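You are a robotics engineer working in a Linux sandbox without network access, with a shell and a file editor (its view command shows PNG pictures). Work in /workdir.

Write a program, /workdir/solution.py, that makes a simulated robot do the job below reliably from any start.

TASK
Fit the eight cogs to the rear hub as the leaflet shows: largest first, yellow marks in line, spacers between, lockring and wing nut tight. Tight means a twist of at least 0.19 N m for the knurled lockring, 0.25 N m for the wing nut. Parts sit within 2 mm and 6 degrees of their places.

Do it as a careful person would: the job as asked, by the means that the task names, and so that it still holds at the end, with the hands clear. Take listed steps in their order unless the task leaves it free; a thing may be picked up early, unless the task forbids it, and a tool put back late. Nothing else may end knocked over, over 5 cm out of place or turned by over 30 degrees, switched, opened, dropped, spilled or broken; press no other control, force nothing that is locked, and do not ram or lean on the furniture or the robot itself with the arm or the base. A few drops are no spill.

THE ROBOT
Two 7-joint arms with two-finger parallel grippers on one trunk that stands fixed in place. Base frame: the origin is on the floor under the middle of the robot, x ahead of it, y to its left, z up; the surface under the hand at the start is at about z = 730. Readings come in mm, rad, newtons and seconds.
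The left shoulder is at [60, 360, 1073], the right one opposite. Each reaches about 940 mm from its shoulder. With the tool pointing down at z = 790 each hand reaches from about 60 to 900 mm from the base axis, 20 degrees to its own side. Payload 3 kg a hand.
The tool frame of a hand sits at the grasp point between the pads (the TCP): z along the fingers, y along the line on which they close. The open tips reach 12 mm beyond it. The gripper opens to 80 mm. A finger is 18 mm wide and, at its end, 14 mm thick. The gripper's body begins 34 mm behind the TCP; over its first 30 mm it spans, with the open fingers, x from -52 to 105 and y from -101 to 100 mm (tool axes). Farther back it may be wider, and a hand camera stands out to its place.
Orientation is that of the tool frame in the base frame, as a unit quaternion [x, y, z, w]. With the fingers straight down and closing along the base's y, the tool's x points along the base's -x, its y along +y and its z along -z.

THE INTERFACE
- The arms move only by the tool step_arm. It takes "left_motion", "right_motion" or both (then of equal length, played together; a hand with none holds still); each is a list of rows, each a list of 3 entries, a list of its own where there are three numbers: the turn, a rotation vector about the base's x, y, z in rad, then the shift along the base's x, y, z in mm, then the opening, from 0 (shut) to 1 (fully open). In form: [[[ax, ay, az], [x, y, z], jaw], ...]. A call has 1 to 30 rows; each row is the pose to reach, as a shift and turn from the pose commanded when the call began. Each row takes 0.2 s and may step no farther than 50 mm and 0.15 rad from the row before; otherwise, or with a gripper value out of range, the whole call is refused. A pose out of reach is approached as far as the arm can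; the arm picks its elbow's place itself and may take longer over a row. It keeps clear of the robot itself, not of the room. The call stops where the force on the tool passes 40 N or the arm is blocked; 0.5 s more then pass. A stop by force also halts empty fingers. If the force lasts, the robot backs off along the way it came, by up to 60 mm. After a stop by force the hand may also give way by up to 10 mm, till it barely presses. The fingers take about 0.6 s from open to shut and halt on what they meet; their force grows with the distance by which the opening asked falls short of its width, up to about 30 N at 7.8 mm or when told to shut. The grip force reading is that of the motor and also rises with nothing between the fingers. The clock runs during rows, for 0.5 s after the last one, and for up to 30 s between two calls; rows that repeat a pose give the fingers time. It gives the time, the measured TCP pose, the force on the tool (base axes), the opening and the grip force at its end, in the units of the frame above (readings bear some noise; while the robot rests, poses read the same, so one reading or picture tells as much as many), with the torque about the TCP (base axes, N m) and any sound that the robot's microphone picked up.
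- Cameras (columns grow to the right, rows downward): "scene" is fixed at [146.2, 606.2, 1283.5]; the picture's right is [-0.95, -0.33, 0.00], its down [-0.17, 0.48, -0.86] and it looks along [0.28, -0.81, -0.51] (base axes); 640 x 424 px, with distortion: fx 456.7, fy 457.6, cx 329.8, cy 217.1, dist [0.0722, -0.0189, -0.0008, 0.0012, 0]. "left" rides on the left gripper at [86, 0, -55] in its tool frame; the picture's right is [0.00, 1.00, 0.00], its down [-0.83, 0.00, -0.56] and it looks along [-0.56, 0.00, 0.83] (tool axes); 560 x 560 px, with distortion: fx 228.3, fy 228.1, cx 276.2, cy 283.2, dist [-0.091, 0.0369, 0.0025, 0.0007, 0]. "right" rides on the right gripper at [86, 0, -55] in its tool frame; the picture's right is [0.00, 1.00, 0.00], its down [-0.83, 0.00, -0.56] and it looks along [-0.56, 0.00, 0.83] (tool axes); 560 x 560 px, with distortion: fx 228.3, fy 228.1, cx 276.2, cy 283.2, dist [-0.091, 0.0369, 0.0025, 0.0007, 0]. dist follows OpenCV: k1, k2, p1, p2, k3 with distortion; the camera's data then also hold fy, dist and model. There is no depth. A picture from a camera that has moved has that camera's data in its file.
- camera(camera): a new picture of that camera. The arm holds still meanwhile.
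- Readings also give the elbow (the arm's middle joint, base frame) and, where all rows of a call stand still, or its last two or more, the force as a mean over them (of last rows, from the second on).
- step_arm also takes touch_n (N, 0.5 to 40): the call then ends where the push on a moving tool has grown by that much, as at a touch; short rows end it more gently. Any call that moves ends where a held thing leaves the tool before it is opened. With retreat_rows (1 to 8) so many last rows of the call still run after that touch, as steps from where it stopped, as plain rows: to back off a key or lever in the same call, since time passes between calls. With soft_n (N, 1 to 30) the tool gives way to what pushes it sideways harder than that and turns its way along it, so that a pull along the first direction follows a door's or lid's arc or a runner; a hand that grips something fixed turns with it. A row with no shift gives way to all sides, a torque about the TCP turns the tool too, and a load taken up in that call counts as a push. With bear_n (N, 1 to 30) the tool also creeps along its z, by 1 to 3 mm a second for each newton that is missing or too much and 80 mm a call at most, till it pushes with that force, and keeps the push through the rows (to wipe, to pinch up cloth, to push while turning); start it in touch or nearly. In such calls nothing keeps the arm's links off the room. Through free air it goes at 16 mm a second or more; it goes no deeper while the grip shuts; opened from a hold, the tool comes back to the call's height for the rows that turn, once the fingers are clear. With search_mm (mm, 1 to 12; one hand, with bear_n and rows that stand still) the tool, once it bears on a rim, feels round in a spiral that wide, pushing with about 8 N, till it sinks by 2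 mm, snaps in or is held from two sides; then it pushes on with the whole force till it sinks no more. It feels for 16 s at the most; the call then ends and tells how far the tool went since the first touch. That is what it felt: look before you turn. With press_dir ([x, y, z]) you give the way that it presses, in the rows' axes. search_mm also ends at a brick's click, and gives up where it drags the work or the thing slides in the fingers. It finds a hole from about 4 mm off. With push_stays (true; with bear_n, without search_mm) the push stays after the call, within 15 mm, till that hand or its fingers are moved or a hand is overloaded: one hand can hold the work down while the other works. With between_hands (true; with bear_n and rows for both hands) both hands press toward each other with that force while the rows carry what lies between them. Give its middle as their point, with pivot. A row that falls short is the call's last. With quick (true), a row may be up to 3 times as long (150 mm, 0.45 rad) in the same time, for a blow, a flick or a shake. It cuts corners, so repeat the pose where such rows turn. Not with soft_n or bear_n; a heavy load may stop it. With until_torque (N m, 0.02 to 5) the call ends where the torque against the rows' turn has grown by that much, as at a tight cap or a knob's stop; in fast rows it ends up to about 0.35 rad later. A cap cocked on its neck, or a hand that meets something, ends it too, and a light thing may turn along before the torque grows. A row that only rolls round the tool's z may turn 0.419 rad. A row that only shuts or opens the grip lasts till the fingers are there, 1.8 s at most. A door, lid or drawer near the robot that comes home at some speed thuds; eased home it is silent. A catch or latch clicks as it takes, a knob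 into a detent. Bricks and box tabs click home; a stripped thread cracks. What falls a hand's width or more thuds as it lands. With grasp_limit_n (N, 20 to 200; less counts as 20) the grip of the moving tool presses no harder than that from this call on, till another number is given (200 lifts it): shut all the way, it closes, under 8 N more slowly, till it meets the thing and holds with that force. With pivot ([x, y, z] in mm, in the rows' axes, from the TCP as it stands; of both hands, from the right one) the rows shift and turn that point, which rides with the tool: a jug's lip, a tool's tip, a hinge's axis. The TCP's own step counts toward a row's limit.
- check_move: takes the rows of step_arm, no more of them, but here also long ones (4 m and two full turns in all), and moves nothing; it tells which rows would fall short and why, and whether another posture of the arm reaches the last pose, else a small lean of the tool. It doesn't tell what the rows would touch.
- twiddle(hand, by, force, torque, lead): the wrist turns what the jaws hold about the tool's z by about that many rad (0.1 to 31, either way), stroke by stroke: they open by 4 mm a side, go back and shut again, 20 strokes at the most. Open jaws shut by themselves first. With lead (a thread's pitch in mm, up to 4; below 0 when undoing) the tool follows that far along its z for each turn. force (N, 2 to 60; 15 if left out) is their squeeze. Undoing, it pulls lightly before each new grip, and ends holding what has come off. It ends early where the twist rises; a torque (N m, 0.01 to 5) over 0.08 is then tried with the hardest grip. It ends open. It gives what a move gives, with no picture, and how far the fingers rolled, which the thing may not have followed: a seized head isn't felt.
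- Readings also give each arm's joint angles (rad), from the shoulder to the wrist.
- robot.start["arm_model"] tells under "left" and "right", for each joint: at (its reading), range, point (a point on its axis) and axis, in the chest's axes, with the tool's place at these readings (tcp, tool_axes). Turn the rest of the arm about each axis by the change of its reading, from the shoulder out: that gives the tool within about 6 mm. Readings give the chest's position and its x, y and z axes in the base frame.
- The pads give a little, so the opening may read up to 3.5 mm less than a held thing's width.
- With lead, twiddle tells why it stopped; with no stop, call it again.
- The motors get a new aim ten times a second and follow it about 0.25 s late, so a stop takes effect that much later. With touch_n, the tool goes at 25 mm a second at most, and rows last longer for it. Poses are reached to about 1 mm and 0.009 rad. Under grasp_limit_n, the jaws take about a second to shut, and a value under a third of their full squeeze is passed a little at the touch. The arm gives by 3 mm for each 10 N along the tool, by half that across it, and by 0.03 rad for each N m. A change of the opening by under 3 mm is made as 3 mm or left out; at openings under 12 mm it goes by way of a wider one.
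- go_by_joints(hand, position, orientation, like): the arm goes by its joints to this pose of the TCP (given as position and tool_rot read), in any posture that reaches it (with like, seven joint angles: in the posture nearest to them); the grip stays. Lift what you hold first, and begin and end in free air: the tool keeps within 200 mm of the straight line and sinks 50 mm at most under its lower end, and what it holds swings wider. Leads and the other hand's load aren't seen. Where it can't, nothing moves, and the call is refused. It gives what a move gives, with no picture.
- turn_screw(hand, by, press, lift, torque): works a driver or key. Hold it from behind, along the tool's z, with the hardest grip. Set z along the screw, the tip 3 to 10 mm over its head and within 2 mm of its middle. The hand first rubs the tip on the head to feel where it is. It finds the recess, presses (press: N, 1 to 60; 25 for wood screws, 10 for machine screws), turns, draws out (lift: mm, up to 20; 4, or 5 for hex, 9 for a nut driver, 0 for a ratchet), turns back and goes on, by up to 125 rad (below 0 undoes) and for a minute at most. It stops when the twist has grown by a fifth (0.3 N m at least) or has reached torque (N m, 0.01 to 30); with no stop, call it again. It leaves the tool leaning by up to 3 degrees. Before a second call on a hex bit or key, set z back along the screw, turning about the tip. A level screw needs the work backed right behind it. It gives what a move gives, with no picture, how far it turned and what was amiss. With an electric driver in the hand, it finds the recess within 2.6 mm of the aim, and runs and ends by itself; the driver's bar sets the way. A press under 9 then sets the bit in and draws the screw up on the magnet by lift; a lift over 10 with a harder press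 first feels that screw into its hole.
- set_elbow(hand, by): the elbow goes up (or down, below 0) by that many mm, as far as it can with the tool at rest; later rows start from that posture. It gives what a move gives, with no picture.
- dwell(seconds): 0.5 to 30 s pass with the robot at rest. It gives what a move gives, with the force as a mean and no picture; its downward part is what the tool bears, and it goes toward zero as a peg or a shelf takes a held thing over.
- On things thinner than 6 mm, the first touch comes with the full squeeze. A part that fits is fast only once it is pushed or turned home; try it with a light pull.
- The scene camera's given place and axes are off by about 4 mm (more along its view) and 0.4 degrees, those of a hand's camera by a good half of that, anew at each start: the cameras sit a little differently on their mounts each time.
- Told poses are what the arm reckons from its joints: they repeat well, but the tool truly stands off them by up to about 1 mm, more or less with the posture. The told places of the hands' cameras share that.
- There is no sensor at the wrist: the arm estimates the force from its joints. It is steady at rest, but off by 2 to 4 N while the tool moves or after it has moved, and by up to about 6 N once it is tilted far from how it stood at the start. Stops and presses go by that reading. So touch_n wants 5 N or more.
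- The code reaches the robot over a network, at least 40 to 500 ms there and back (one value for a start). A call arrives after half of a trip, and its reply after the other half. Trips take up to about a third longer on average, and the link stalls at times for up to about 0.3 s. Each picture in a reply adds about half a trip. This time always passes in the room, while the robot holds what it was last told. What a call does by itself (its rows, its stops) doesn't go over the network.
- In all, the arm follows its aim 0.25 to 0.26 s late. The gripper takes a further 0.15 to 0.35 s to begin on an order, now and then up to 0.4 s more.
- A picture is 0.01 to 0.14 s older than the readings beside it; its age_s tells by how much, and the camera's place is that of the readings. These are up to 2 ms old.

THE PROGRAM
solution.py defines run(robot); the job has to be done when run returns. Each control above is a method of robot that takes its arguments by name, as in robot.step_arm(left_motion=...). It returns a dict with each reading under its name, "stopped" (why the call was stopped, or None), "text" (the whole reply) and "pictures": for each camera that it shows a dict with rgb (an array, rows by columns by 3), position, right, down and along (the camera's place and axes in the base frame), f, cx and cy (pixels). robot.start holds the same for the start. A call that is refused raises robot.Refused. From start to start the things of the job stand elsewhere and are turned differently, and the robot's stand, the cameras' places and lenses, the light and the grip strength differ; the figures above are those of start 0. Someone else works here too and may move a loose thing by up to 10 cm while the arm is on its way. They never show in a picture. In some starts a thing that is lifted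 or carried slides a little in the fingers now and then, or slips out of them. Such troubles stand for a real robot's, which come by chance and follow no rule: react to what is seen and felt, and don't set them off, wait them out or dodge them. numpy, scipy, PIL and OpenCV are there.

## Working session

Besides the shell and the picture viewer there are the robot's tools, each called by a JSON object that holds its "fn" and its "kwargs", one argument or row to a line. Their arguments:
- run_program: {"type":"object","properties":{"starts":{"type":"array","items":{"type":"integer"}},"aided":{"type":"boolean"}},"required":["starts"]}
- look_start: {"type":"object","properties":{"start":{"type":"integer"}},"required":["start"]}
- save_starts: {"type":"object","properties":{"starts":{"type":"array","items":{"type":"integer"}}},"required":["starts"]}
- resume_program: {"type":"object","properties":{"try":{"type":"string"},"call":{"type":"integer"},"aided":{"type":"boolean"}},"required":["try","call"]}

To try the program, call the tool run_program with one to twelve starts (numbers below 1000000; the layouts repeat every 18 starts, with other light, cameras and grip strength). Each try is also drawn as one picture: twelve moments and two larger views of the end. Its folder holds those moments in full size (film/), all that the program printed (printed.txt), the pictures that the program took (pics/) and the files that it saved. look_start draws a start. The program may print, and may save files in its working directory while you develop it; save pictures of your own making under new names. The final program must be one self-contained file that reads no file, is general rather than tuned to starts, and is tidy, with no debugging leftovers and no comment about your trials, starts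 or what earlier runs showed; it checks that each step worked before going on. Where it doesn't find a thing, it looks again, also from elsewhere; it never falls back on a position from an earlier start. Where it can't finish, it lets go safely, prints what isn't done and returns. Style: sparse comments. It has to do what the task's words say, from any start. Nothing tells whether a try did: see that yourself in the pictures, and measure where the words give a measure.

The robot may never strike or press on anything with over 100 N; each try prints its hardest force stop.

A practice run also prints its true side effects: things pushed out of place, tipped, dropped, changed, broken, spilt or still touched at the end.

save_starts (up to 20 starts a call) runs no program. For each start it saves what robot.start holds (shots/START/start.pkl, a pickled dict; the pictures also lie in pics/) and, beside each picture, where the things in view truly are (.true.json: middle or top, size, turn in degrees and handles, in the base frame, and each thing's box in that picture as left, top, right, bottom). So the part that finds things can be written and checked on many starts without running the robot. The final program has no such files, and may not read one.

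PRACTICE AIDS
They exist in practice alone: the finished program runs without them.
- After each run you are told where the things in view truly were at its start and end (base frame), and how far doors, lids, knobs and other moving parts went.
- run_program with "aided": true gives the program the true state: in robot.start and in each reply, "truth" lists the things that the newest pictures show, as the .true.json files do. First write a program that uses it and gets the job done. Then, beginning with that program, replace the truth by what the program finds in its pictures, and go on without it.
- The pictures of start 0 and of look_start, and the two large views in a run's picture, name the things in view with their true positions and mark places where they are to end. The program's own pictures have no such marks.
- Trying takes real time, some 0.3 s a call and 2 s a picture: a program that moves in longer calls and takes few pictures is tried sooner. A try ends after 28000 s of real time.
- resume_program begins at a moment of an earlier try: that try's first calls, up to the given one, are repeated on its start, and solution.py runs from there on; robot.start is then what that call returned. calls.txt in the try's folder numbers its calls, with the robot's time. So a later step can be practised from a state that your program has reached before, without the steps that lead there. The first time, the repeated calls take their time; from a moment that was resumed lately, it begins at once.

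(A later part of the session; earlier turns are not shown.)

```bash
cd /workdir; cat src/f_job.py
```

```text
# ---------------------------------------------------------------- the job

SIDEWAYS = aim(90, -90, 90)  # the right hand, level, with one finger above the other


class Job:
    def __init__(self, robot):
        self.robot = robot
        self.left, self.right = self.arms = Arm(robot, 'left'), Arm(robot, 'right')
        self.busy = self.right
        self.hub = self.mat = self.leaflet = None
        self.places, self.clarity = {}, {}
        self.supports, self.free_pegs, self.mounted, self.duds = [], [], [], []
        self.turns, self.put_on = 0.0, False  # of the part taken last
        self.lost_at, self.bar = self.right.tool.p, CLEAR

    def other(self, arm):
        return self.right if arm is self.left else self.left

    # ---- looking

    def go(self, arm, goal, pace=45.0):
        """Travel, with the other hand out of the way."""
        self.busy, other = arm, self.other(arm)
        aside = goal.p[1] + 290 * other.sign
        if (aside - other.tool.p[1]) * other.sign > 10:
            other.travel(Pose([self.hub.p[0], aside, CRUISE + 30], other.tool.R))
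        arm.travel(goal, pace)

    def look(self, arm):
        view = arm.look()
        view.solids = hub_solids(self.hub, self.mounted)
        return view

    def look_down(self, x, y, z):
        arm = self.left if y > self.hub.p[1] else self.right
        self.go(arm, arm.drawn_in(Pose([x, y, z], aim(0, 34))))
        return self.look(arm)

    def survey(self):
        for x, y in ((570, 210), (480, 150), (640, 260)):
            views = []
            for arm in self.arms:
                arm.reach(Pose([x, y * arm.sign - 40, TABLE + 310], aim(0, 34)), rest=2)
                picture = arm.picture()
                arm.eye.calibrate([picture, self.robot.start['pictures'][arm.side]], arm.width)
                views.append(arm.eye.view(picture, arm.tool, arm.width))
            self.hub = Pose(hub_spot(views, WORKSPACE))
            for arm, view in zip(self.arms, views):
                arm.eye.mat[:] = mat_tint([view], self.hub.p)
            self.mat = mat_area(views)
            if self.find_stripe():
                break
        else:
            raise Setback('the hub was not found')
        closer = [self.look_down(self.hub.p[0] + 50, self.hub.p[1] + y, CRUISE - 20) for y in (-100, -280, 100, 300)]
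        self.leaflet = leaflet_foot(views + closer, self.mat)
        self.take_stock(closer, WORKSPACE, ORDER)
        self.search([part for part in ORDER if part not in self.places])
        spacers = [self.places.pop(part) for part in SPACERS if part in self.places]
        self.places.update(zip(SPACERS, sorted(spacers, key=lambda pose: apart(pose.p, self.hub.p))))
        self.clarity.update({part: 1.0 for part in SPACERS})
        self.supports = [solid for part, pose in self.places.items() if abs(pose.p[2] - part.stand) < 1
                         for solid in part.support(pose)]

    def find_stripe(self):
        for arm, yaw in ((self.right, 0), (self.right, 120), (self.left, -120)):
            self.go(arm, Pose(raised(self.hub.p, CRUISE), aim(yaw)))
            view = self.look(arm)
            if not self.spot_hub([view], 12):
                return False
            share, stripe = max(bearing(view, YELLOW, self.hub, (17,), z)[::-1] for z in (-10, -17, -24))
            if share > 0.025:
                turns = [Pose(self.hub.p, turn(Z, stripe + off)) for off in span(8, 2)]
                self.hub = hunt([view], BLOCK, turns, np.zeros((1, 3)))
                return self.spot_hub([view])
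        return False

    def spot_hub(self, views, reach=3, newest=()):
        """Bring the hub's pose up to date from the first view, and refine it with all."""
        steps, mounted = span(reach, 1 + reach // 50), [*self.mounted, *newest]
        whole, edges = hub_edges(mounted, coarse=True), hub_edges(mounted)
        hub = hunt(views[:1], whole, [self.hub], lattice(steps, steps, [0]))
        for view in views:
            view.solids = hub_solids(hub, mounted)
        block = fit(views[:1], BLOCK, hub, (2, 2, 0, 0, 0, 2))
        if agreement(views[0], BLOCK, block) > 0.4:
            hub = Pose(hub.p, block.R)
        hub = fit(views, edges, Pose(raised(hub.p, FREEHUB_TOP), hub.R), (2, 2, 0.5 * (len(views) > 1), 0, 0, 0))
        if max(agreement(view, outline, hub) for view in views for outline in (whole, edges)) < 0.33:
            return False
        self.hub = hub
        return True

    def could_rest(self, part, pose):
        """Whether there is something under a part at that height."""
        if part.splined and (askew(pose) or pose.p[2] > part.stand + 4):
            return True
        x, y, _ = abs(self.hub.inverse().place(pose.p))
        on_mat = all(low < at < high for at, (low, high) in zip(pose.p, self.mat))
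        floor = BLOCK_TOP if x < 45 and y < 60 else MAT if on_mat else TABLE
        heights = [floor + part.depth(pose)] + [part.stand] * (floor == MAT)
        return min(abs(pose.p[2] - z) for z in heights) < 1

    def take_stock(self, views, area, parts, fallen=False):
        """Note where these parts lie."""
        area = overlap(area, self.mat, 28)
        claims = [(min(self.clarity[part], 0.6), part, pose) for part, pose in self.places.items() if part not in parts]
        seen = {}
        for part in parts:
            kind = SPACERS[0] if part in SPACERS else part
            if kind not in seen:
                seen[kind] = sightings(views, kind, area, fallen)
            shunned = [(self.hub.p, 30)] + [(p, 10) for dud, p in self.duds if dud is part]
            shunned += [(pose.p, 14) for _, other, pose in claims if other in SPACERS and other not in parts]
            claims += [(quality, part, pose) for quality, pose in seen[kind]
                       if quality > self.bar and self.could_rest(part, pose)
                       and all(apart(pose.p, p) > reach for p, reach in shunned)]
        settled = allot(claims)
        self.clarity = {part: quality for part, (quality, _) in settled.items()}
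        self.places = {part: pose for part, (_, pose) in settled.items()}

    def search(self, parts):
        """Look over the whole mat from lower down, beginning where a thing was lost, till these parts are found."""
        (near, far), (first, last) = self.mat
        stations = lattice((near + 110, far - 50), np.linspace(first + 80, last - 80, 4))
        likeliest = np.clip(self.lost_at[:2] + [40, 0], stations[0], stations[-1])
        for x, middle in sorted([likeliest, *stations], key=lambda station: apart(station, likeliest)):
            parts = [part for part in parts if part not in self.places]
            if not parts:
                return
            views = []
            for y in (middle - 40, middle + 40):
                low = apart((x, y), self.hub.p) > 150 or abs(y - self.hub.p[1]) > 130
                views.append(self.look_down(x, y, TABLE + 140 if low else CRUISE - 20))
            self.take_stock(views, around((x - 40, middle), 150), parts, fallen=True)

    # ---- taking a part

    def solids(self, part):
        hub = [(centre, radius, top) for centre, radius, _, top in hub_solids(self.hub, self.mounted)]
        block = [(p, 24, BLOCK_TOP) for p in self.hub.place(lattice((-25, 0, 25), (-40, -13, 13, 40), [0]))]
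        others = [solid for other, pose in self.places.items() if other is not part for solid in other.bulk(pose)]
        return hub + block + others + self.supports

    def choose(self, part, pose, tried):
        solids = self.solids(part)

        def awkwardness(grip):
            place = over_hub(grip.arm, part, grip.held, self.hub, part.entry)
            if part.width > OPEN:
                return abs(wrap(lean_and_yaw(place.R)[1] + 90)) / 5
            across = (pose.p[1] - self.hub.p[1]) * grip.arm.sign < 0
            holds = WALL_HOLDS if grip.wall else part.holds
            rank = holds.index(grip.choice[1]) if grip.choice[1] in holds else 0
            return (strain(grip.arm, grip.tool) + (20 if grip.wall else strain(grip.arm, place)) + 3 * across + rank
                    + grip.bend / 3 + 0.5 * (grip.choice[2] < 0) + 4 * sum(map(grip.likeness, tried)))

        arms = [self.left] if part.width > OPEN else self.arms
        best, least = None, BLOCKED
        for cost, grip in sorted(((awkwardness(grip), grip) for arm in arms for grip in grips(arm, part, pose)),
                                 key=lambda item: item[0]):
            if cost < least:
                cost += grip.crowding(solids, self.leaflet)
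                best, least = (grip, cost) if cost < least else (best, least)
        return best

    def approach(self, part, tried):
        """Hover over a part and see it from close; the grip for it."""
        for _ in range(6):
            if part not in self.places:
                self.search([part])
            if part not in self.places:
                self.duds = []
                raise Missing('it was not found')
            expected = self.places[part]
            grip = self.choose(part, expected, tried)
            if grip is None:
                self.duds.append((part, self.places.pop(part).p))
                continue
            arm = grip.arm
            arm.jaw = grip.jaw
            tried.append(grip)
            self.go(arm, Pose(raised(grip.tool.p + grip.slide, expected.p[2] + 52), grip.tool.R))
            view = self.look(arm)
            quality, pose = pin_down(view, part, expected, 4)
            if quality > self.bar:
                self.places[part] = pose
                yaw = min(part.grip_yaws(pose), key=lambda a: abs(wrap(a - expected.yaw - grip.choice[0])))
                final = Grip(arm, part, pose, yaw, *grip.choice[1:])
                if angle_between(final.tool.R, grip.tool.R) < 12:
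                    return final
            else:
                self.lost_at = expected.p
                arm.reach(arm.tool.moved(50 * Z), rest=2)
                self.take_stock([view, self.look(arm)], around(expected.p, 120), [part], fallen=True)
                if part not in self.places:
                    self.duds.append((part, expected.p))
            tried.pop()
        raise Setback('it was not where it seemed to be')

    def take(self, part, grip):
        arm, forked = grip.arm, part.width > OPEN
        beside = grip.tool.moved(grip.slide)
        short = arm.touch(beside @ Pose(-3 * grip.shallow * Z))
        if grip.shallow and short < 2.5:
            arm.touch(beside @ Pose(4 * Z), 1)
        if grip.slide.any() and short < 2.5:
            arm.settle(beside)
            short = arm.touch(grip.tool, 3)
        if short > 2.5:
            raise Setback('the fingers met something beside it')
        if forked:
            arm.grip(75)
        else:
            arm.shut()
            if not (1.5 if grip.wall else grip.width - 2.5) < arm.width < grip.width + (3 if grip.wall else 1.1):
                arm.grip(grip.jaw)
                raise Setback('the fingers did not close on it')
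        held = Pose(grip.held.p * [1, 0, 1] + forked * 2.4 * Z, grip.held.R)
        p = self.places.pop(part).p
        self.turns, self.put_on = 0.0, False
        if part.teeth and any(np.linalg.norm(p - centre) < 3 for centre, _, _ in self.supports):
            self.free_pegs.append(p)
        overhung = max(part.radius + COGS[0].radius + 5 - apart(p, self.hub.p), 0)
        lift = 85 * Z if arm.tool.p[2] > FLANGE_TOP else 16 * Z + overhung * (level(p - self.hub.p) + Z)
        arm.reach(arm.tool.moved(lift), pace=2 if forked else 5)
        return held

    # ---- setting a fallen part right

    def lay_down(self, arm, part, yaws, *way):
        """Put a cog back on a free peg, or anything else on a clear stretch of the mat, holding it in that way."""
        solids, pegs = self.solids(part), [p + 14 * Z for p in self.free_pegs if part.teeth]

        def drawbacks(rest):
            p = rest.tool.p
            room = min(apart(p, centre) - radius for centre, radius, _ in solids)
            cramped = 0 if pegs else max(70 - room, 0) / 2 + 100 * (apart(p, self.hub.p) < 150)
            return (strain(arm, rest.tool) + rest.bend + rest.crowding(solids, self.leaflet) + cramped
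                    + apart(p, arm.tool.p) / 100)

        clear = lattice(*(np.arange(low + 50, high - 50, 25) for low, high in self.mat), [MAT + part.height / 2])
        rest = min((Grip(arm, part, Pose(p), yaw, *way) for p in pegs or clear for yaw in yaws), key=drawbacks)
        self.go(arm, rest.tool.moved(12 * Z), 25)
        arm.touch(rest.tool, 3)
        arm.grip(rest.jaw)
        arm.rise(CRUISE - 15)
        self.lost_at = rest.tool.p

    def tip_up(self, part, grip):
        """Take a toppled wing nut by its wing tips and set it down a step nearer to upright."""
        pose = self.places[part]
        backward = grip.tool.R[:, 0] @ pose.R[:, 2] < 0  # the hand can only lean away from its camera
        hold = (0, 8.0) if backward else (35, 11.5) if lean(pose.R) > 110 else (52, 16.8)
        self.take(part, grip)
        self.lay_down(grip.arm, part, [180 * backward], hold)

    def fish_out(self, part, grip):
        """Bring a ring that only the fingertips get hold of to where it can be taken properly."""
        self.take(part, grip)
        self.lay_down(grip.arm, part, range(0, 360, 45), grip.choice[1], 0, grip.wall)

    def turn_over(self, giver, part, held):
        """Pass a cog from hand to hand, face to face, and lay it down the other way up."""
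        taker, tilt = self.other(giver), 90 + np.degrees(np.arcsin(held.R[0, 2])) / 2
        self.go(giver, Pose([480, 0, TABLE + 310], aim(90 * giver.sign, tilt)), 15)
        facing = Pose((giver.tool @ held).p, aim(90 * taker.sign, tilt, 90 * taker.sign))
        pinch = facing @ Pose([0, part.radius - part.wall / 2, -5])
        taker.jaw = part.wall + 15
        taker.reach(pinch @ Pose(-150 * Z))
        taker.reach(pinch @ Pose(-30 * Z), rest=1)
        if taker.touch(pinch) < 2.5:
            taker.shut()
        passed = abs(taker.width - part.wall) < 4
        spare = giver if passed else taker
        spare.grip(spare.width + 15)
        spare.reach(spare.tool @ Pose(-60 * Z), pace=15)
        spare.reach(Pose([480, 290 * spare.sign, TABLE + 310], aim(0)))
        if passed:
            self.lay_down(taker, part, range(0, 360, 45), (0, 5.0), 0, 1)

    # ---- putting it on

    def in_hand(self, view, part, guess, tool):
        """The pose of a held part, which may have slid or swung between the pads; None if it doesn't show."""
        spin, swing = 3 * bool(part.teeth), 24 * part.splined
        steady = fit([view], part.outline, guess, (2, 2, 0.05, 0, 0, spin))
        swings = [Pose(guess.p, turn(tool.R[:, 1], angle) @ guess.R) for angle in span(swing, 4)]
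        slid = hunt([view], part.outline, swings, lattice(span(6, 1.5), [0], span(6, 1.5)) @ tool.R.T)
        slid = fit([view], part.outline, slid, (2, 2, 2, swing / 8, swing / 8, spin))
        doubt = 0.12 if part.radius > 15 else 0.3  # the distance of a small thing is hard to tell
        pose = slid if part.quality(view, slid) - doubt > max(part.quality(view, steady), 0.12) else steady
        if pose is steady and part.quality(view, steady) < 0.25:
            return None
        return part.face_on(view, pose) if part.teeth else pose

    def line_up(self, arm, part, held):
        """Bring a held part right over the axle; its pose in the hand."""
        views = []
        for back in (70, 0):
            goal = over_hub(arm, part, held, self.hub, AXLE_TOP + 18 + part.height / 2)
            goal = goal.moved(back * behind(goal.R))
            if back:
                self.go(arm, goal, 15 if part.width > OPEN else 45)
            else:
                arm.reach(goal, 15, rest=2)
            view = self.look(arm)
            view.solids = []
            pose = self.in_hand(view, part, arm.tool @ held, arm.tool)
            if pose is None and not abs(arm.width - part.width) < 3:
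                raise Setback('it is no longer in the hand')
            face_down = pose and part in COGS[1:] and part.yellowness(view, pose).max() < 0.3
            pose = pose or arm.tool @ held
            held = arm.tool.inverse() @ pose
            if face_down:
                self.turn_over(arm, part, held)
                raise Setback('it lay face down')
            hide(view, part, pose)
            views.append(view)
            if not any(self.spot_hub(views, reach) for reach in (3, 20, 110)):
                raise Setback('the hub was not seen')
        return held

    def thread_on(self, arm, part, held, line_up):
        """Feel a held part onto the hub and lower it as far as the hand can go."""
        for twist in (0, 1.5, -1.5, 3, -3):
            held = line_up(arm, part, held)
            hub = Pose(self.hub.p, turn(Z, twist) @ self.hub.R)
            start = over_hub(arm, part, held, hub, part.entry + 2.5 + hub.p[2] - FREEHUB_TOP)
            if arm.touch(start) < 4:
                arm.settle(start)
                arm.feel()
                if self.deep_enough(arm, part, held):
                    return held
            arm.reach(Pose(raised(arm.tool.p, start.p[2] + 12), arm.tool.R), pace=5)
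        raise Setback('it would not go on')

    def deep_enough(self, arm, part, held):
        middle = (arm.tool @ held).p
        deepest = part.seat + 7.5 if part.stroke else part.entry - (2.6 if part.splined else 10)
        return middle[2] - self.hub.p[2] + FREEHUB_TOP < deepest and apart(middle, self.hub.p) < 8

    def hand_over(self, part, held):
        """The widest cog rides in the left hand's fork till the right hand has pinched its rim."""
        giver, taker = self.arms
        held = self.line_up(giver, part, held)
        if giver.touch(over_hub(giver, part, held, self.hub, FREEHUB_TOP + 16)) > 2.5:
            raise Setback('it caught on the axle')
        pinch = Pose((giver.tool @ held).p - 35 * Y + 0.5 * Z, SIDEWAYS)
        taker.jaw = 24
        taker.reach(Pose(raised(self.hub.p - 220 * Y, CRUISE), SIDEWAYS))
        taker.reach(pinch.moved(-55 * Y), rest=1)
        if taker.touch(pinch) < 3:
            taker.grip(0)
            if 0.6 < taker.width < 4:
                return taker.tool.inverse() @ giver.tool @ held
        self.unpinch()
        raise Setback('the other hand missed it')

    def lower_pinched(self, part, held):
        giver, taker = self.arms
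        giver.grip(OPEN)
        giver.reach(giver.tool.moved(-1.5 * Z))
        giver.reach(giver.tool.moved(40 * Y), pace=5)
        giver.reach(giver.tool.moved(60 * Y + 65 * Z))
        giver.reach(Pose(raised(self.hub.p + 80 * Y, CRUISE - 10), aim(90, 34)))
        giver.reach(Pose(raised(self.hub.p + 50 * Y, AXLE_TOP + 20), aim(90, 34)), rest=2)
        try:
            self.thread_on(taker, part, held, self.watch_pinched)
            taker.reach(Pose(raised(taker.tool.p, FREEHUB_TOP - 6), SIDEWAYS), pace=3)
        finally:
            self.unpinch()

    def unpinch(self):
        arm = self.right
        arm.grip(30)
        arm.reach(arm.tool.moved(-32 * Y), pace=5)
        arm.reach(arm.tool.moved(-40 * Y + 50 * Z))
        arm.reach(Pose(raised(self.hub.p - 220 * Y, CRUISE + 40), SIDEWAYS))
        arm.reach(Pose(arm.tool.p, aim(0)))

    def watch_pinched(self, arm, part, held):
        view = self.look(self.left)
        view.solids = []
        view.blank(arm.tool.place(finger_points(0, 4)))
        pose = self.in_hand(view, part, arm.tool @ held, arm.tool)
        if pose is None:
            raise Setback('it is no longer in the hand')
        hide(view, part, pose)
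        self.spot_hub([view])
        return arm.tool.inverse() @ pose

    def screw_down(self, arm, part, held):
        """Turn a threaded part home stroke by stroke, going down with its 1 mm pitch."""
        if lean(arm.tool.R @ DOWN) > 2:
            over = Pose((arm.tool @ held).p + part.holds[0][1] * Z, aim(lean_and_yaw(arm.tool.R)[1]))
            arm.grip(part.clear + 10)
            arm.reach(over, pace=5, rest=2)
            arm.settle(over)
        top, begun = arm.tool.p[2], self.turns
        while self.turns < begun + 10:
            if arm.roll_left() < 1:
                if lean(arm.tool.R @ DOWN) > 0.9:
                    arm.play([(-lean_and_yaw(arm.tool.R)[0], np.zeros(3))])
                height = max(top - (self.turns - begun), part.lowest)
                arm.roll(-part.stroke, part.clear, sink=arm.tool.p[2] - height)
            by = np.clip(2 * np.pi * (5 - self.turns), part.late_stroke, part.stroke)
            free, twist = self.stroke(arm, part, min(by, arm.roll_left()), **part.running)
            if (self.turns > 6.6 or twist > 0.2 or not free) and self.nip_up(arm, part):
                self.put_on = True
                return
        raise Setback('it does not get tight')

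    def stroke(self, arm, part, by, **options):
        """Grip, turn and let go; whether the turn ran to its end, and the twist that was held then."""
        start, left = arm.tool.p, arm.roll_left()
        try:
            free = arm.roll(by, 0, **options)
        finally:
            self.turns += max(left - arm.roll_left(), 0.2) / (2 * np.pi)
        if abs(arm.width - part.width) > 3 or np.linalg.norm(arm.tool.p - start) > 6:
            raise Setback('the fingers lost their hold on it')
        return free, arm.let_go(part.clear)

    def nip_up(self, arm, part):
        """Short turns with no stop, since a stop springs back and loosens; whether the part is tight."""
        twists = []
        while len(twists) < 3 or len(twists) < 7 and max(twists[-2:]) > 0.12:
            if arm.roll_left() < 0.2:
                arm.roll(-part.stroke, part.clear)
            twists.append(self.stroke(arm, part, 0.2, rate=0.05)[1])
            if len(twists) > 1 and min(twists[-1], np.mean(twists[-2:])) > part.twist:
                print(f'{part.name}: tight at {np.mean(twists[-2:]):.2f} N m')
                return True
        return False

    def put_back(self, part, grip):
        arm = grip.arm
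        arm.rise(CRUISE - 15, pace=15)
        self.go(arm, grip.tool.moved(25 * Z), 15)
        arm.touch(grip.tool)
        arm.grip(grip.jaw)
        arm.touch(arm.tool.moved(grip.slide), 3)
        self.places[part] = grip.tool @ grip.held

    def mount(self, part, tried):
        for _ in range(6):
            grip = self.approach(part, tried)
            if grip.wall or grip.shallow and part.teeth:
                self.fish_out(part, grip)
            elif part is NUT and toppled(self.places[part]):
                self.tip_up(part, grip)
            else:
                break
            tried.clear()
        else:
            raise Setback('it could not be set right')
        arm, held, forked = grip.arm, self.take(part, grip), part.width > OPEN
        try:
            held = self.hand_over(part, held) if forked else self.thread_on(arm, part, held, self.line_up)
        except Setback:
            if forked or not arm.jaw and arm.width > part.width - 4:
                self.put_back(part, grip)
            raise
        if forked:
            self.lower_pinched(part, held)
        elif part.stroke:
            self.screw_down(arm, part, held)
        else:
            arm.move(arm.tool.moved(Z))
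            arm.grip(arm.width + 10)
        self.put_on = True
        arm.rise(CRUISE - 15)

    # ---- checking

    def look_at_hub(self, arm, part):
        arm.jaw = OPEN
        beside = raised(self.hub.p + 125 * arm.sign * Y, max(part.seat, FREEHUB_TOP) + 25)
        self.go(arm, Pose(beside, aim(90 * arm.sign, 34)))
        view = self.look(arm)
        if not (part.stroke and self.spot_hub([view], 12, [part])):
            any(self.spot_hub([view], reach) for reach in (3, 20))
        view.solids = hub_solids(self.hub, self.mounted)
        return view

    def see_on_hub(self, arm, part):
        """Look at the hub from the side; the part's pose on it, or None."""
        view = self.look_at_hub(arm, part)
        play = 2 * part.splined
        seat = Pose(raised(self.hub.p, part.seat), self.hub.R)
        tilts = [Pose(seat.p, sloping(side, 9) @ seat.R) for side in range(0, 360, 45) if play]
        heights = np.arange(-2, max(part.entry - part.seat, 6) + 2, 0.5)
        pose = hunt([view], part.outline, [seat] + tilts, lattice(span(1.5, 1.5), [0], heights))
        pose = fit([view], part.outline, pose, (1, 0.3, 2, play, play, 0))
        least = self.bar + 0.04 if part.teeth and not self.put_on else part.plain  # the cog under it looks alike
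        return part.face_on(view, pose) if part.quality(view, pose) > least else None

    def lies_on_top(self, part):
        """Whether a cog or spacer is caught on top of the freehub. If so, it can be taken from there."""
        if not part.splined:
            return False
        views = [self.look_at_hub(arm, part) for arm in (self.busy, self.other(self.busy))]
        quality, pose = hanging(views, part, self.hub)
        if quality < self.bar or pose.p[2] < part.entry - 2 and apart(pose.p, self.hub.p) < 3:
            return False
        self.places[part], self.clarity[part] = pose if askew(pose) else Pose(pose.p, turn(Z, pose.yaw)), quality
        return True

    def tap_down(self, part, pose):
        """Press on the high side of a wide cog that hangs askew on the splines."""
        high = -level(pose.R[:, 2])
        arm = self.left if high[1] > 0 else self.right
        spot, R = self.hub.p + 36 * high, aim(np.clip(heading(high) * arm.sign, 30, 120) * arm.sign, 34)
        arm.jaw = 0
        self.go(arm, Pose(raised(spot, pose.p[2] + 32), R))
        arm.touch(Pose(raised(spot, part.seat + 19), R))
        arm.rise(CRUISE - 15)

    def screw_further(self, part, pose):
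        arm = self.busy
        tool = Pose(raised(pose.p, max(pose.p[2] + part.holds[0][1], part.lowest)), aim(wrap(pose.yaw, 180)))
        arm.jaw = part.clear
        self.go(arm, Pose(raised(tool.p, CRUISE), tool.R))
        arm.touch(tool)
        self.screw_down(arm, part, tool.inverse() @ pose)
        arm.rise(CRUISE - 15)

    def is_on(self, part):
        """Whether a part shows on the hub, from either side. One that sits too high is helped down."""
        for help_left in (2, 1, 0):
            poses = []
            for arm in (self.busy, self.other(self.busy)):
                poses += filter(None, [self.see_on_hub(arm, part)])
                if poses and poses[-1].p[2] < part.seat + 3.5 and (self.put_on or not part.stroke):
                    return True
                if poses and lean(poses[-1].R) > 5:
                    break
            if not poses:
                return False
            pose = min(poses, key=lambda pose: pose.p[2])
            if part.stroke and not self.turns:
                self.places[part], self.clarity[part] = pose, CLEAR
                return False
            if help_left and part.stroke:
                self.screw_further(part, pose)
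            elif help_left and part.radius > 39:
                self.tap_down(part, pose)
            elif not part.stroke and pose.p[2] < part.entry - 2:
                return True  # what merely hangs on the splines goes down under the next part
        self.put_on = False
        raise Setback('it sits too high')

    def fit_part(self, part):
        tried, at_hub, self.put_on, self.bar = [], False, False, CLEAR
        for _ in range(8):
            try:
                if at_hub and not self.lies_on_top(part) and self.is_on(part):
                    return
                self.mount(part, tried)
                at_hub = True
                if self.is_on(part):
                    return
            except (Setback, self.robot.Refused) as why:
                missing = isinstance(why, Missing)
                if missing and self.put_on:
                    return print(f'{part.name}: put on, but not seen clearly')
                print(f'{part.name}: {why}')
                if missing:
                    self.bar = max(self.bar - 0.06, 0.3)
                elif part in self.places and self.places[part].p[2] > FLANGE_TOP:
                    del self.places[part]
                self.lost_at = self.busy.tool.p
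                at_hub = missing or part not in self.places and apart(self.lost_at, self.hub.p) < 140
                self.free_hands()
        raise Setback(f'the {part.name} kept failing')

    def free_hands(self):
        for arm in self.arms:
            arm.grip(OPEN if arm.width > 65 else arm.width + 12)
            arm.move(Pose(raised(arm.tool.p, max(arm.tool.p[2], CRUISE)), arm.tool.R), pace=15)

    def stand_clear(self):
        self.free_hands()
        for arm in self.arms:
            arm.jaw = OPEN
            arm.move(Pose([480, 300 * arm.sign - 60, CRUISE + 80], aim(0)))


def hide(view, part, pose):
    faces = [-part.height / 2, part.height / 2]
    reach = 28 if part is NUT else part.radius + 1
    hole = pose.place(circle(part.bore - 1.5).points) if part.height < 5 else None
    view.blank(pose.place(np.vstack([circle(reach, z).points for z in faces])), hole)


def run(robot):
    job = Job(robot)
    try:
        job.survey()
        for part in ORDER:
            job.fit_part(part)
            job.mounted.append(part)
        print('All parts are fitted.')
    except (Setback, robot.Refused) as why:
        print(f'Not fitted ({why}):', ', '.join(part.name for part in ORDER if part not in job.mounted))
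    job.stand_clear()
```

```bash
cd /workdir; cat src/a_head.py src/d_arm.py src/e_plan.py
```

```text
"""Fit eight cogs, their spacers, the lockring, sleeve, washer and wing nut to a rear hub."""
from functools import cached_property, lru_cache
from itertools import product

import cv2
import numpy as np
from scipy.optimize import linear_sum_assignment
from scipy.spatial.transform import Rotation

X, Y, Z = np.eye(3)
UPRIGHT = np.eye(3)
DOWN = np.diag([-1.0, 1.0, -1.0])


def turn(axis, degrees):
    return Rotation.from_rotvec(np.radians(degrees) * np.asarray(axis, float)).as_matrix()


def rotvec(R):
    return Rotation.from_matrix(R).as_rotvec()


def sloping(side, degrees):
    """Axes whose z leans toward a side."""
    return turn(turn(Z, side)[:, 1], degrees)


def angle_between(R, other):
    return np.degrees(np.linalg.norm(rotvec(R @ other.T)))


def aim(yaw, tilt=0.0, roll=0.0):
    """Tool axes: fingers down, with the wrist leaning by tilt toward yaw."""
    return turn(Z, yaw) @ turn(Y, tilt) @ DOWN @ turn(Z, roll)


def unit(v):
    return v / (np.linalg.norm(v, axis=-1, keepdims=True) + 1e-12)


def wrap(degrees, period=360.0):
    return (degrees + period / 2) % period - period / 2


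def heading(v):
    return np.degrees(np.arctan2(v[1], v[0]))


def lean(R):
    return np.degrees(np.arccos(np.clip(R[2, 2], -1, 1)))


def apart(a, b):
    return float(np.hypot(a[0] - b[0], a[1] - b[1]))


def raised(p, z):
    return np.array([p[0], p[1], z], float)


def lattice(*axes):
    return np.array(list(product(*axes)), float)


def span(half, step):
    return np.arange(-half, half + step / 2, step)


class Pose:
    def __init__(self, p, R=UPRIGHT):
        self.p, self.R = np.array(p, float), R

    def __matmul__(self, other):
        return Pose(self.p + self.R @ other.p, self.R @ other.R)

    def inverse(self):
        return Pose(-self.p @ self.R, self.R.T)

    def place(self, points):
        return self.p + np.asarray(points, float) @ self.R.T

    def moved(self, shift):
        return Pose(self.p + shift, self.R)

    @property
    def yaw(self):
        return heading(self.R[:, 0])


# ---------------------------------------------------------------- arms

CRUISE = TABLE + 220
FOLDED, STRETCHED = 228.0, 698.0  # the wrist's least and greatest distance from the shoulder
STILL = (np.zeros(3), np.zeros(3))


class Setback(Exception):
    """A step that didn't work."""


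class Missing(Setback):
    """A part that is nowhere on the tray."""


def lean_and_yaw(R):
    swing = unit(np.cross(-Z, R[:, 2])) * np.arccos(np.clip(-R[2, 2], -1, 1))
    return swing, heading((Rotation.from_rotvec(-swing).as_matrix() @ R @ DOWN)[:, 0])


class Arm:
    def __init__(self, robot, side):
        self.robot, self.side, self.reply = robot, side, robot.start
        self.sign = 1 if side == 'left' else -1
        self.shoulder = np.array([60.0, 360 * self.sign, 1073])
        self.roll_range = robot.start['arm_model'][side]['range'][6]
        self.jaw = OPEN
        self.eye = Eye(robot.start['pictures'][side], self.tool)

    def reading(self, name):
        return np.array(self.reply[f'{self.side}_{name}'], float)

    @property
    def tool(self):
        return Pose(self.reading('position'), Rotation.from_quat(self.reading('tool_rot')).as_matrix())

    @property
    def width(self):
        return float(self.reading('width'))

    @property
    def joints(self):
        return self.reading('joint angles')

    def picture(self):
        return self.robot.camera(camera=self.side)['pictures'][self.side]

    def look(self):
        return self.eye.view(self.picture(), self.tool, self.width)

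    def outward(self, p):
        return unit((p - self.shoulder) * [1, 1, 0])

    def stretch(self, p, R):
        """How far the wrist is from the shoulder."""
        return np.linalg.norm(p - 207 * R[..., 2] - 88 * self.outward(p) - self.shoulder, axis=-1)

    def eased(self, p, R):
        """Tool axes, leaned outward as far as the wrist needs to stay off the shoulder."""
        for _ in range(4):
            lack = np.maximum(FOLDED - self.stretch(p, R), 0)[..., None]
            R = Rotation.from_rotvec(np.cross(Z, self.outward(p)) * lack / 207).as_matrix() @ R
        return R

    def drawn_in(self, pose):
        """The pose, or the nearest one that the arm reaches with ease."""
        return pose.moved(-max(self.stretch(pose.p, pose.R) - STRETCHED + 15, 0) * self.outward(pose.p))

    def wrist_roll(self, pose):
        """About where the last joint stands for a pose, in degrees."""
        swing, yaw = lean_and_yaw(pose.R)
        upright = self.sign * (self.unwound(yaw) - heading(pose.p - self.shoulder))
        return upright - 55 * min(np.linalg.norm(swing) / 0.6, 1)

    def unwound(self, yaw):
        return wrap(yaw + 30 * self.sign) - 30 * self.sign

    def way(self, goal, unwind):
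        """Places and axes from here to a goal, turning the way round that the last joint allows."""
        start = self.tool
        (swing, yaw), (last_swing, last_yaw) = lean_and_yaw(start.R), lean_and_yaw(goal.R)
        by_joint = heading(start.p - self.shoulder) + self.sign * np.degrees(self.joints[6])
        yaw = by_joint + wrap(yaw - by_joint)
        twist = wrap(last_yaw - yaw)
        if unwind or abs(twist) > 20:
            twist = self.unwound(last_yaw) - yaw
        t = np.linspace(0, 1, 120)[:, None]
        places = start.p + t * (goal.p - start.p)
        axes = (Rotation.from_rotvec(swing + t * (last_swing - swing))
                * Rotation.from_rotvec(np.radians(yaw + t * twist) * Z)).as_matrix() @ DOWN
        return places, self.eased(places, axes)

    def play(self, steps, **options):
        """Run steps of (turn, shift); False if they were stopped."""
        rows = [[by.tolist(), shift.tolist(), min(self.jaw / OPEN, 1.0)] for by, shift in steps]
        self.reply = self.robot.step_arm(**{f'{self.side}_motion': rows}, **options)
        if 'left the tool' in (self.reply['stopped'] or ''):
            raise Setback('it slipped out of the fingers')
        return not self.reply['stopped']

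    def move(self, goal, pace=45.0, rest=0, unwind=False, **options):
        """Go straight to a pose, pace mm to the row; False if stopped on the way."""
        for _ in range(4):
            start = self.tool
            places, axes = self.way(goal, unwind)
            path = np.vstack([np.zeros(6), np.hstack([rotvec(axes @ start.R.T), places - start.p])])
            turns, shifts = (np.linalg.norm(np.diff(half, axis=0), axis=1) for half in (path[:, :3], path[:, 3:]))
            due = np.hstack([0, np.cumsum(np.maximum(turns / 0.14, shifts / pace) + 1e-9)])
            until = due[due <= 20][-1]
            marks = np.linspace(0, until, int(np.ceil(until)) + 1)[1:]
            steps = [(row[:3], row[3:]) for row in np.stack([np.interp(marks, due, column) for column in path.T], 1)]
            if not self.play(steps + steps[-1:] * rest, **options):
                return False
            if until == due[-1]:
                break
        return True

    def reach(self, goal, pace=45.0, rest=0, unwind=False):
        if not self.move(goal, pace, rest, unwind) or np.linalg.norm(self.tool.p - goal.p) > 8:
            raise Setback('the arm was held up')

    def settle(self, goal):
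        if np.linalg.norm(self.tool.p - goal.p) > 0.3:
            self.move(goal, rest=1)

    def rise(self, z, pace=45.0):
        if self.tool.p[2] < z - 2:
            self.reach(Pose(raised(self.tool.p, z), self.tool.R), pace)

    def travel(self, goal, pace=45.0):
        """Go to a pose over the top of everything and come to rest there."""
        far = apart(goal.p, self.tool.p) > 25 or angle_between(goal.R, self.tool.R) > 17
        low = goal.p[2] < CRUISE - 25
        if far:
            self.rise(np.clip(goal.p[2], CRUISE - 20, CRUISE), pace)
        if far and low:
            self.reach(Pose(raised(goal.p, CRUISE), goal.R), pace, unwind=True)
        self.reach(goal, pace, rest=2, unwind=far and not low)

    def touch(self, goal, pace=5.0):
        """Go to a pose gently; how far short of it the tool stopped."""
        self.move(goal, pace, touch_n=8)
        return float(np.linalg.norm(self.tool.p - goal.p))

    def grip(self, jaw, **options):
        self.jaw = min(jaw, OPEN)
        self.play([STILL] * 3, **options)

    def shut(self):
        self.grip(0, grasp_limit_n=20)
        self.grip(0, grasp_limit_n=200)

    def let_go(self, jaw):
        """Open the fingers; the twist that they held, which is free of the wrist's drift this way."""
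        before = self.reading('wrist_torque')[2]
        self.grip(jaw)
        return before - self.reading('wrist_torque')[2]

    def feel(self):
        """Feel for the fit and push down as far as it goes."""
        self.play([STILL] * 3, bear_n=5, search_mm=3, press_dir=[0, 0, -1])

    def roll(self, by, jaw, rate=0.41, sink=0.0, **options):
        """Set the jaws, then roll about the upright, clockwise from above; False if stopped."""
        self.jaw = jaw
        return self.play([(-t * by * Z, -t * sink * Z) for t in np.linspace(0, 1, int(abs(by) / rate) + 2)], **options)

    def roll_left(self):
        """How far the wrist can still roll clockwise."""
        low, high = self.roll_range
        return (self.joints[6] - low if self.sign > 0 else high - self.joints[6]) - 0.15


# ---------------------------------------------------------------- choosing a grip

LEAFLET_SLOPE = np.radians(65)
BLOCKED = 1000.0
WALL_HOLDS = ((0, 9.5), (20, 11.8), (34, 12.5))


def filled(boxes, step):
    return np.vstack([lattice(*(np.linspace(a, b, int(abs(b - a) / step) + 2) for a, b in box)) for box in boxes])


PALM = filled([((-20, 20), (-101, 101), (-34, -106)), ((-27, 27), (-45, 45), (-42, -106)),
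               ((-52, -27), (-16, 16), (-45, -80)), ((27, 75), (-12, 12), (-55, -90)),
               ((75, 105), (-22, 22), (-50, -81)), ((-40, 40), (-40, 40), (-110, -180))], 13)


@lru_cache
def finger_points(shut, opened):
    boxes = [((-9, 9), (side * (shut / 2 + near), side * (opened / 2 + far)), z) for side in (-1, 1)
             for near, far, z in ((0, 14.6, (-5.5, 12)), (9, 20, (-13, -6)), (15, 27, (-34, -20)))]
    return filled(boxes, 6)


def level(v):
    return unit(v * [1, 1, 0])


def behind(R):
    """The level direction from the TCP away from the hand's camera."""
    return level(-R[:, 0] - R[:, 2])


class Grip:
    """A way to take a part. slide: the level shift to come in from. wall: 1 or -1 to have one finger in the bore."""

    def __init__(self, arm, part, pose, yaw, hold, slide=0.0, wall=0):
        tilt, rise = hold
        self.arm, self.wall, self.choice = arm, wall, (yaw - pose.yaw, hold, slide, wall)
        slope = sloping(heading(pose.R[:, 2]), lean(pose.R)) if askew(pose) else UPRIGHT
        middle, self.width = part.handle(pose)
        if wall:
            middle, self.width = middle + slope @ turn(Z, yaw)[:, 1] * wall * (part.radius - part.wall / 2), part.wall
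        self.jaw = min(self.width + 15, OPEN)
        self.fingers = finger_points(min(self.width, 75), self.jaw)
        p, wanted = middle + slope @ (rise * Z + tilt / 24 * turn(Z, yaw)[:, 0]), slope @ aim(yaw, tilt)
        R = arm.eased(p, wanted)
        self.bend = angle_between(R, wanted) + max(lean(wanted @ DOWN) - max(tilt, 36), 0)
        lowest = min(MAT, pose.p[2] - part.depth(pose)) + 0.5 - (self.fingers @ R[2]).min()
        self.tool = Pose(raised(p, max(p[2], lowest)), R)
        self.shallow = bool(wall) or part.height < 5 and p[2] < lowest and not askew(pose)
        self.slide = slide * slope @ behind(slope.T @ R)
        self.held = self.tool.inverse() @ pose
        if toppled(pose) and self.held.R[0, 2] < 0:
            self.held.R = self.held.R @ turn(X, 180)

    def likeness(self, other):
        """0 for another way of holding, 1 for the same way, 3 if from the same side too."""
        same = self.arm is other.arm and self.choice[1:] == other.choice[1:]
        return same * (3 if angle_between(self.tool.R, other.tool.R) < 12 else 1)

    def gaps(self, solids, leaflet):
        """How near the hand comes to each solid, to the mat, and to the leaflet that leans back behind the mat."""
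        shifts = [share * self.slide for share in ((0, 0.5, 1) if self.slide.any() else (0,))]
        palm, fingers = (np.vstack([self.tool.place(body) + by for by in shifts]) for body in (PALM, self.fingers))
        points = np.vstack([palm, fingers])
        before = np.interp(points[:, 1], *leaflet) - points[:, 0]
        off_leaflet = before * np.sin(LEAFLET_SLOPE) + (points[:, 2] - TABLE) * np.cos(LEAFLET_SLOPE)
        gaps = [palm[:, 2].min() - MAT, off_leaflet.min()]
        for centre, radius, top in solids:
            low = points[points[:, 2] < top + 10]
            if len(low) and apart(centre, self.tool.p) < 220:
                gaps.append(np.maximum(np.hypot(*(low[:, :2] - centre[:2]).T) - radius, low[:, 2] - top).min())
        return np.array(gaps)

    def crowding(self, solids, leaflet):
        gaps = self.gaps(solids, leaflet)
        return (np.maximum(7 - gaps, 0) ** 2).sum() / 5 + BLOCKED * (gaps.min() < -2)


def grips(arm, part, pose):
    flat = toppled(pose) or pose.p[2] < MAT + 4 and not askew(pose)
    holds = ((0, 0.0),) if flat else part.holds
    if askew(pose) and holds[0][0] > 0:
        holds += ((0, 7.0),)
    slides = (36, -36) if part.width > OPEN else (22, -22) if part.width > OPEN - 5 else (0,)
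    yaws = [yaw for yaw in part.grip_yaws(pose) if flat or abs(turn(Z, yaw)[:, 1] @ pose.R[:, 2]) < 0.18]
    ways = list(product(yaws, holds, slides))
    if part.splined and (askew(pose) or pose.p[2] < part.stand - 1):
        ways += product(yaws, WALL_HOLDS, [0], (1, -1))
    return [Grip(arm, part, pose, *way) for way in ways]


def over_hub(arm, part, held, hub, z):
    """The tool pose that holds a part level over the hub, with its middle at height z."""
    swing, yaw = lean_and_yaw(held.R.T)
    wanted = 90 * arm.sign if np.linalg.norm(swing) > 0.25 else 0
    return Pose(raised(hub.p, z), turn(Z, hub.yaw if part.teeth else wanted - yaw)) @ held.inverse()


def strain(arm, tool):
    """How awkward a pose is for an arm."""
    swing, yaw = lean_and_yaw(tool.R)
    roll = arm.wrist_roll(tool)
    easy = 85 * arm.sign if np.linalg.norm(swing) > 0.25 else 0
    far = max(apart(tool.p, arm.shoulder) - 680, 0) / 10
    taut = np.interp(arm.stretch(tool.p, tool.R) - STRETCHED, (-25, -2, 3), (0, 5, 100))
    return (wrap(yaw - easy) / 45) ** 2 / 2 + max(roll - 95, -185 - roll, 0) + far + taut
```

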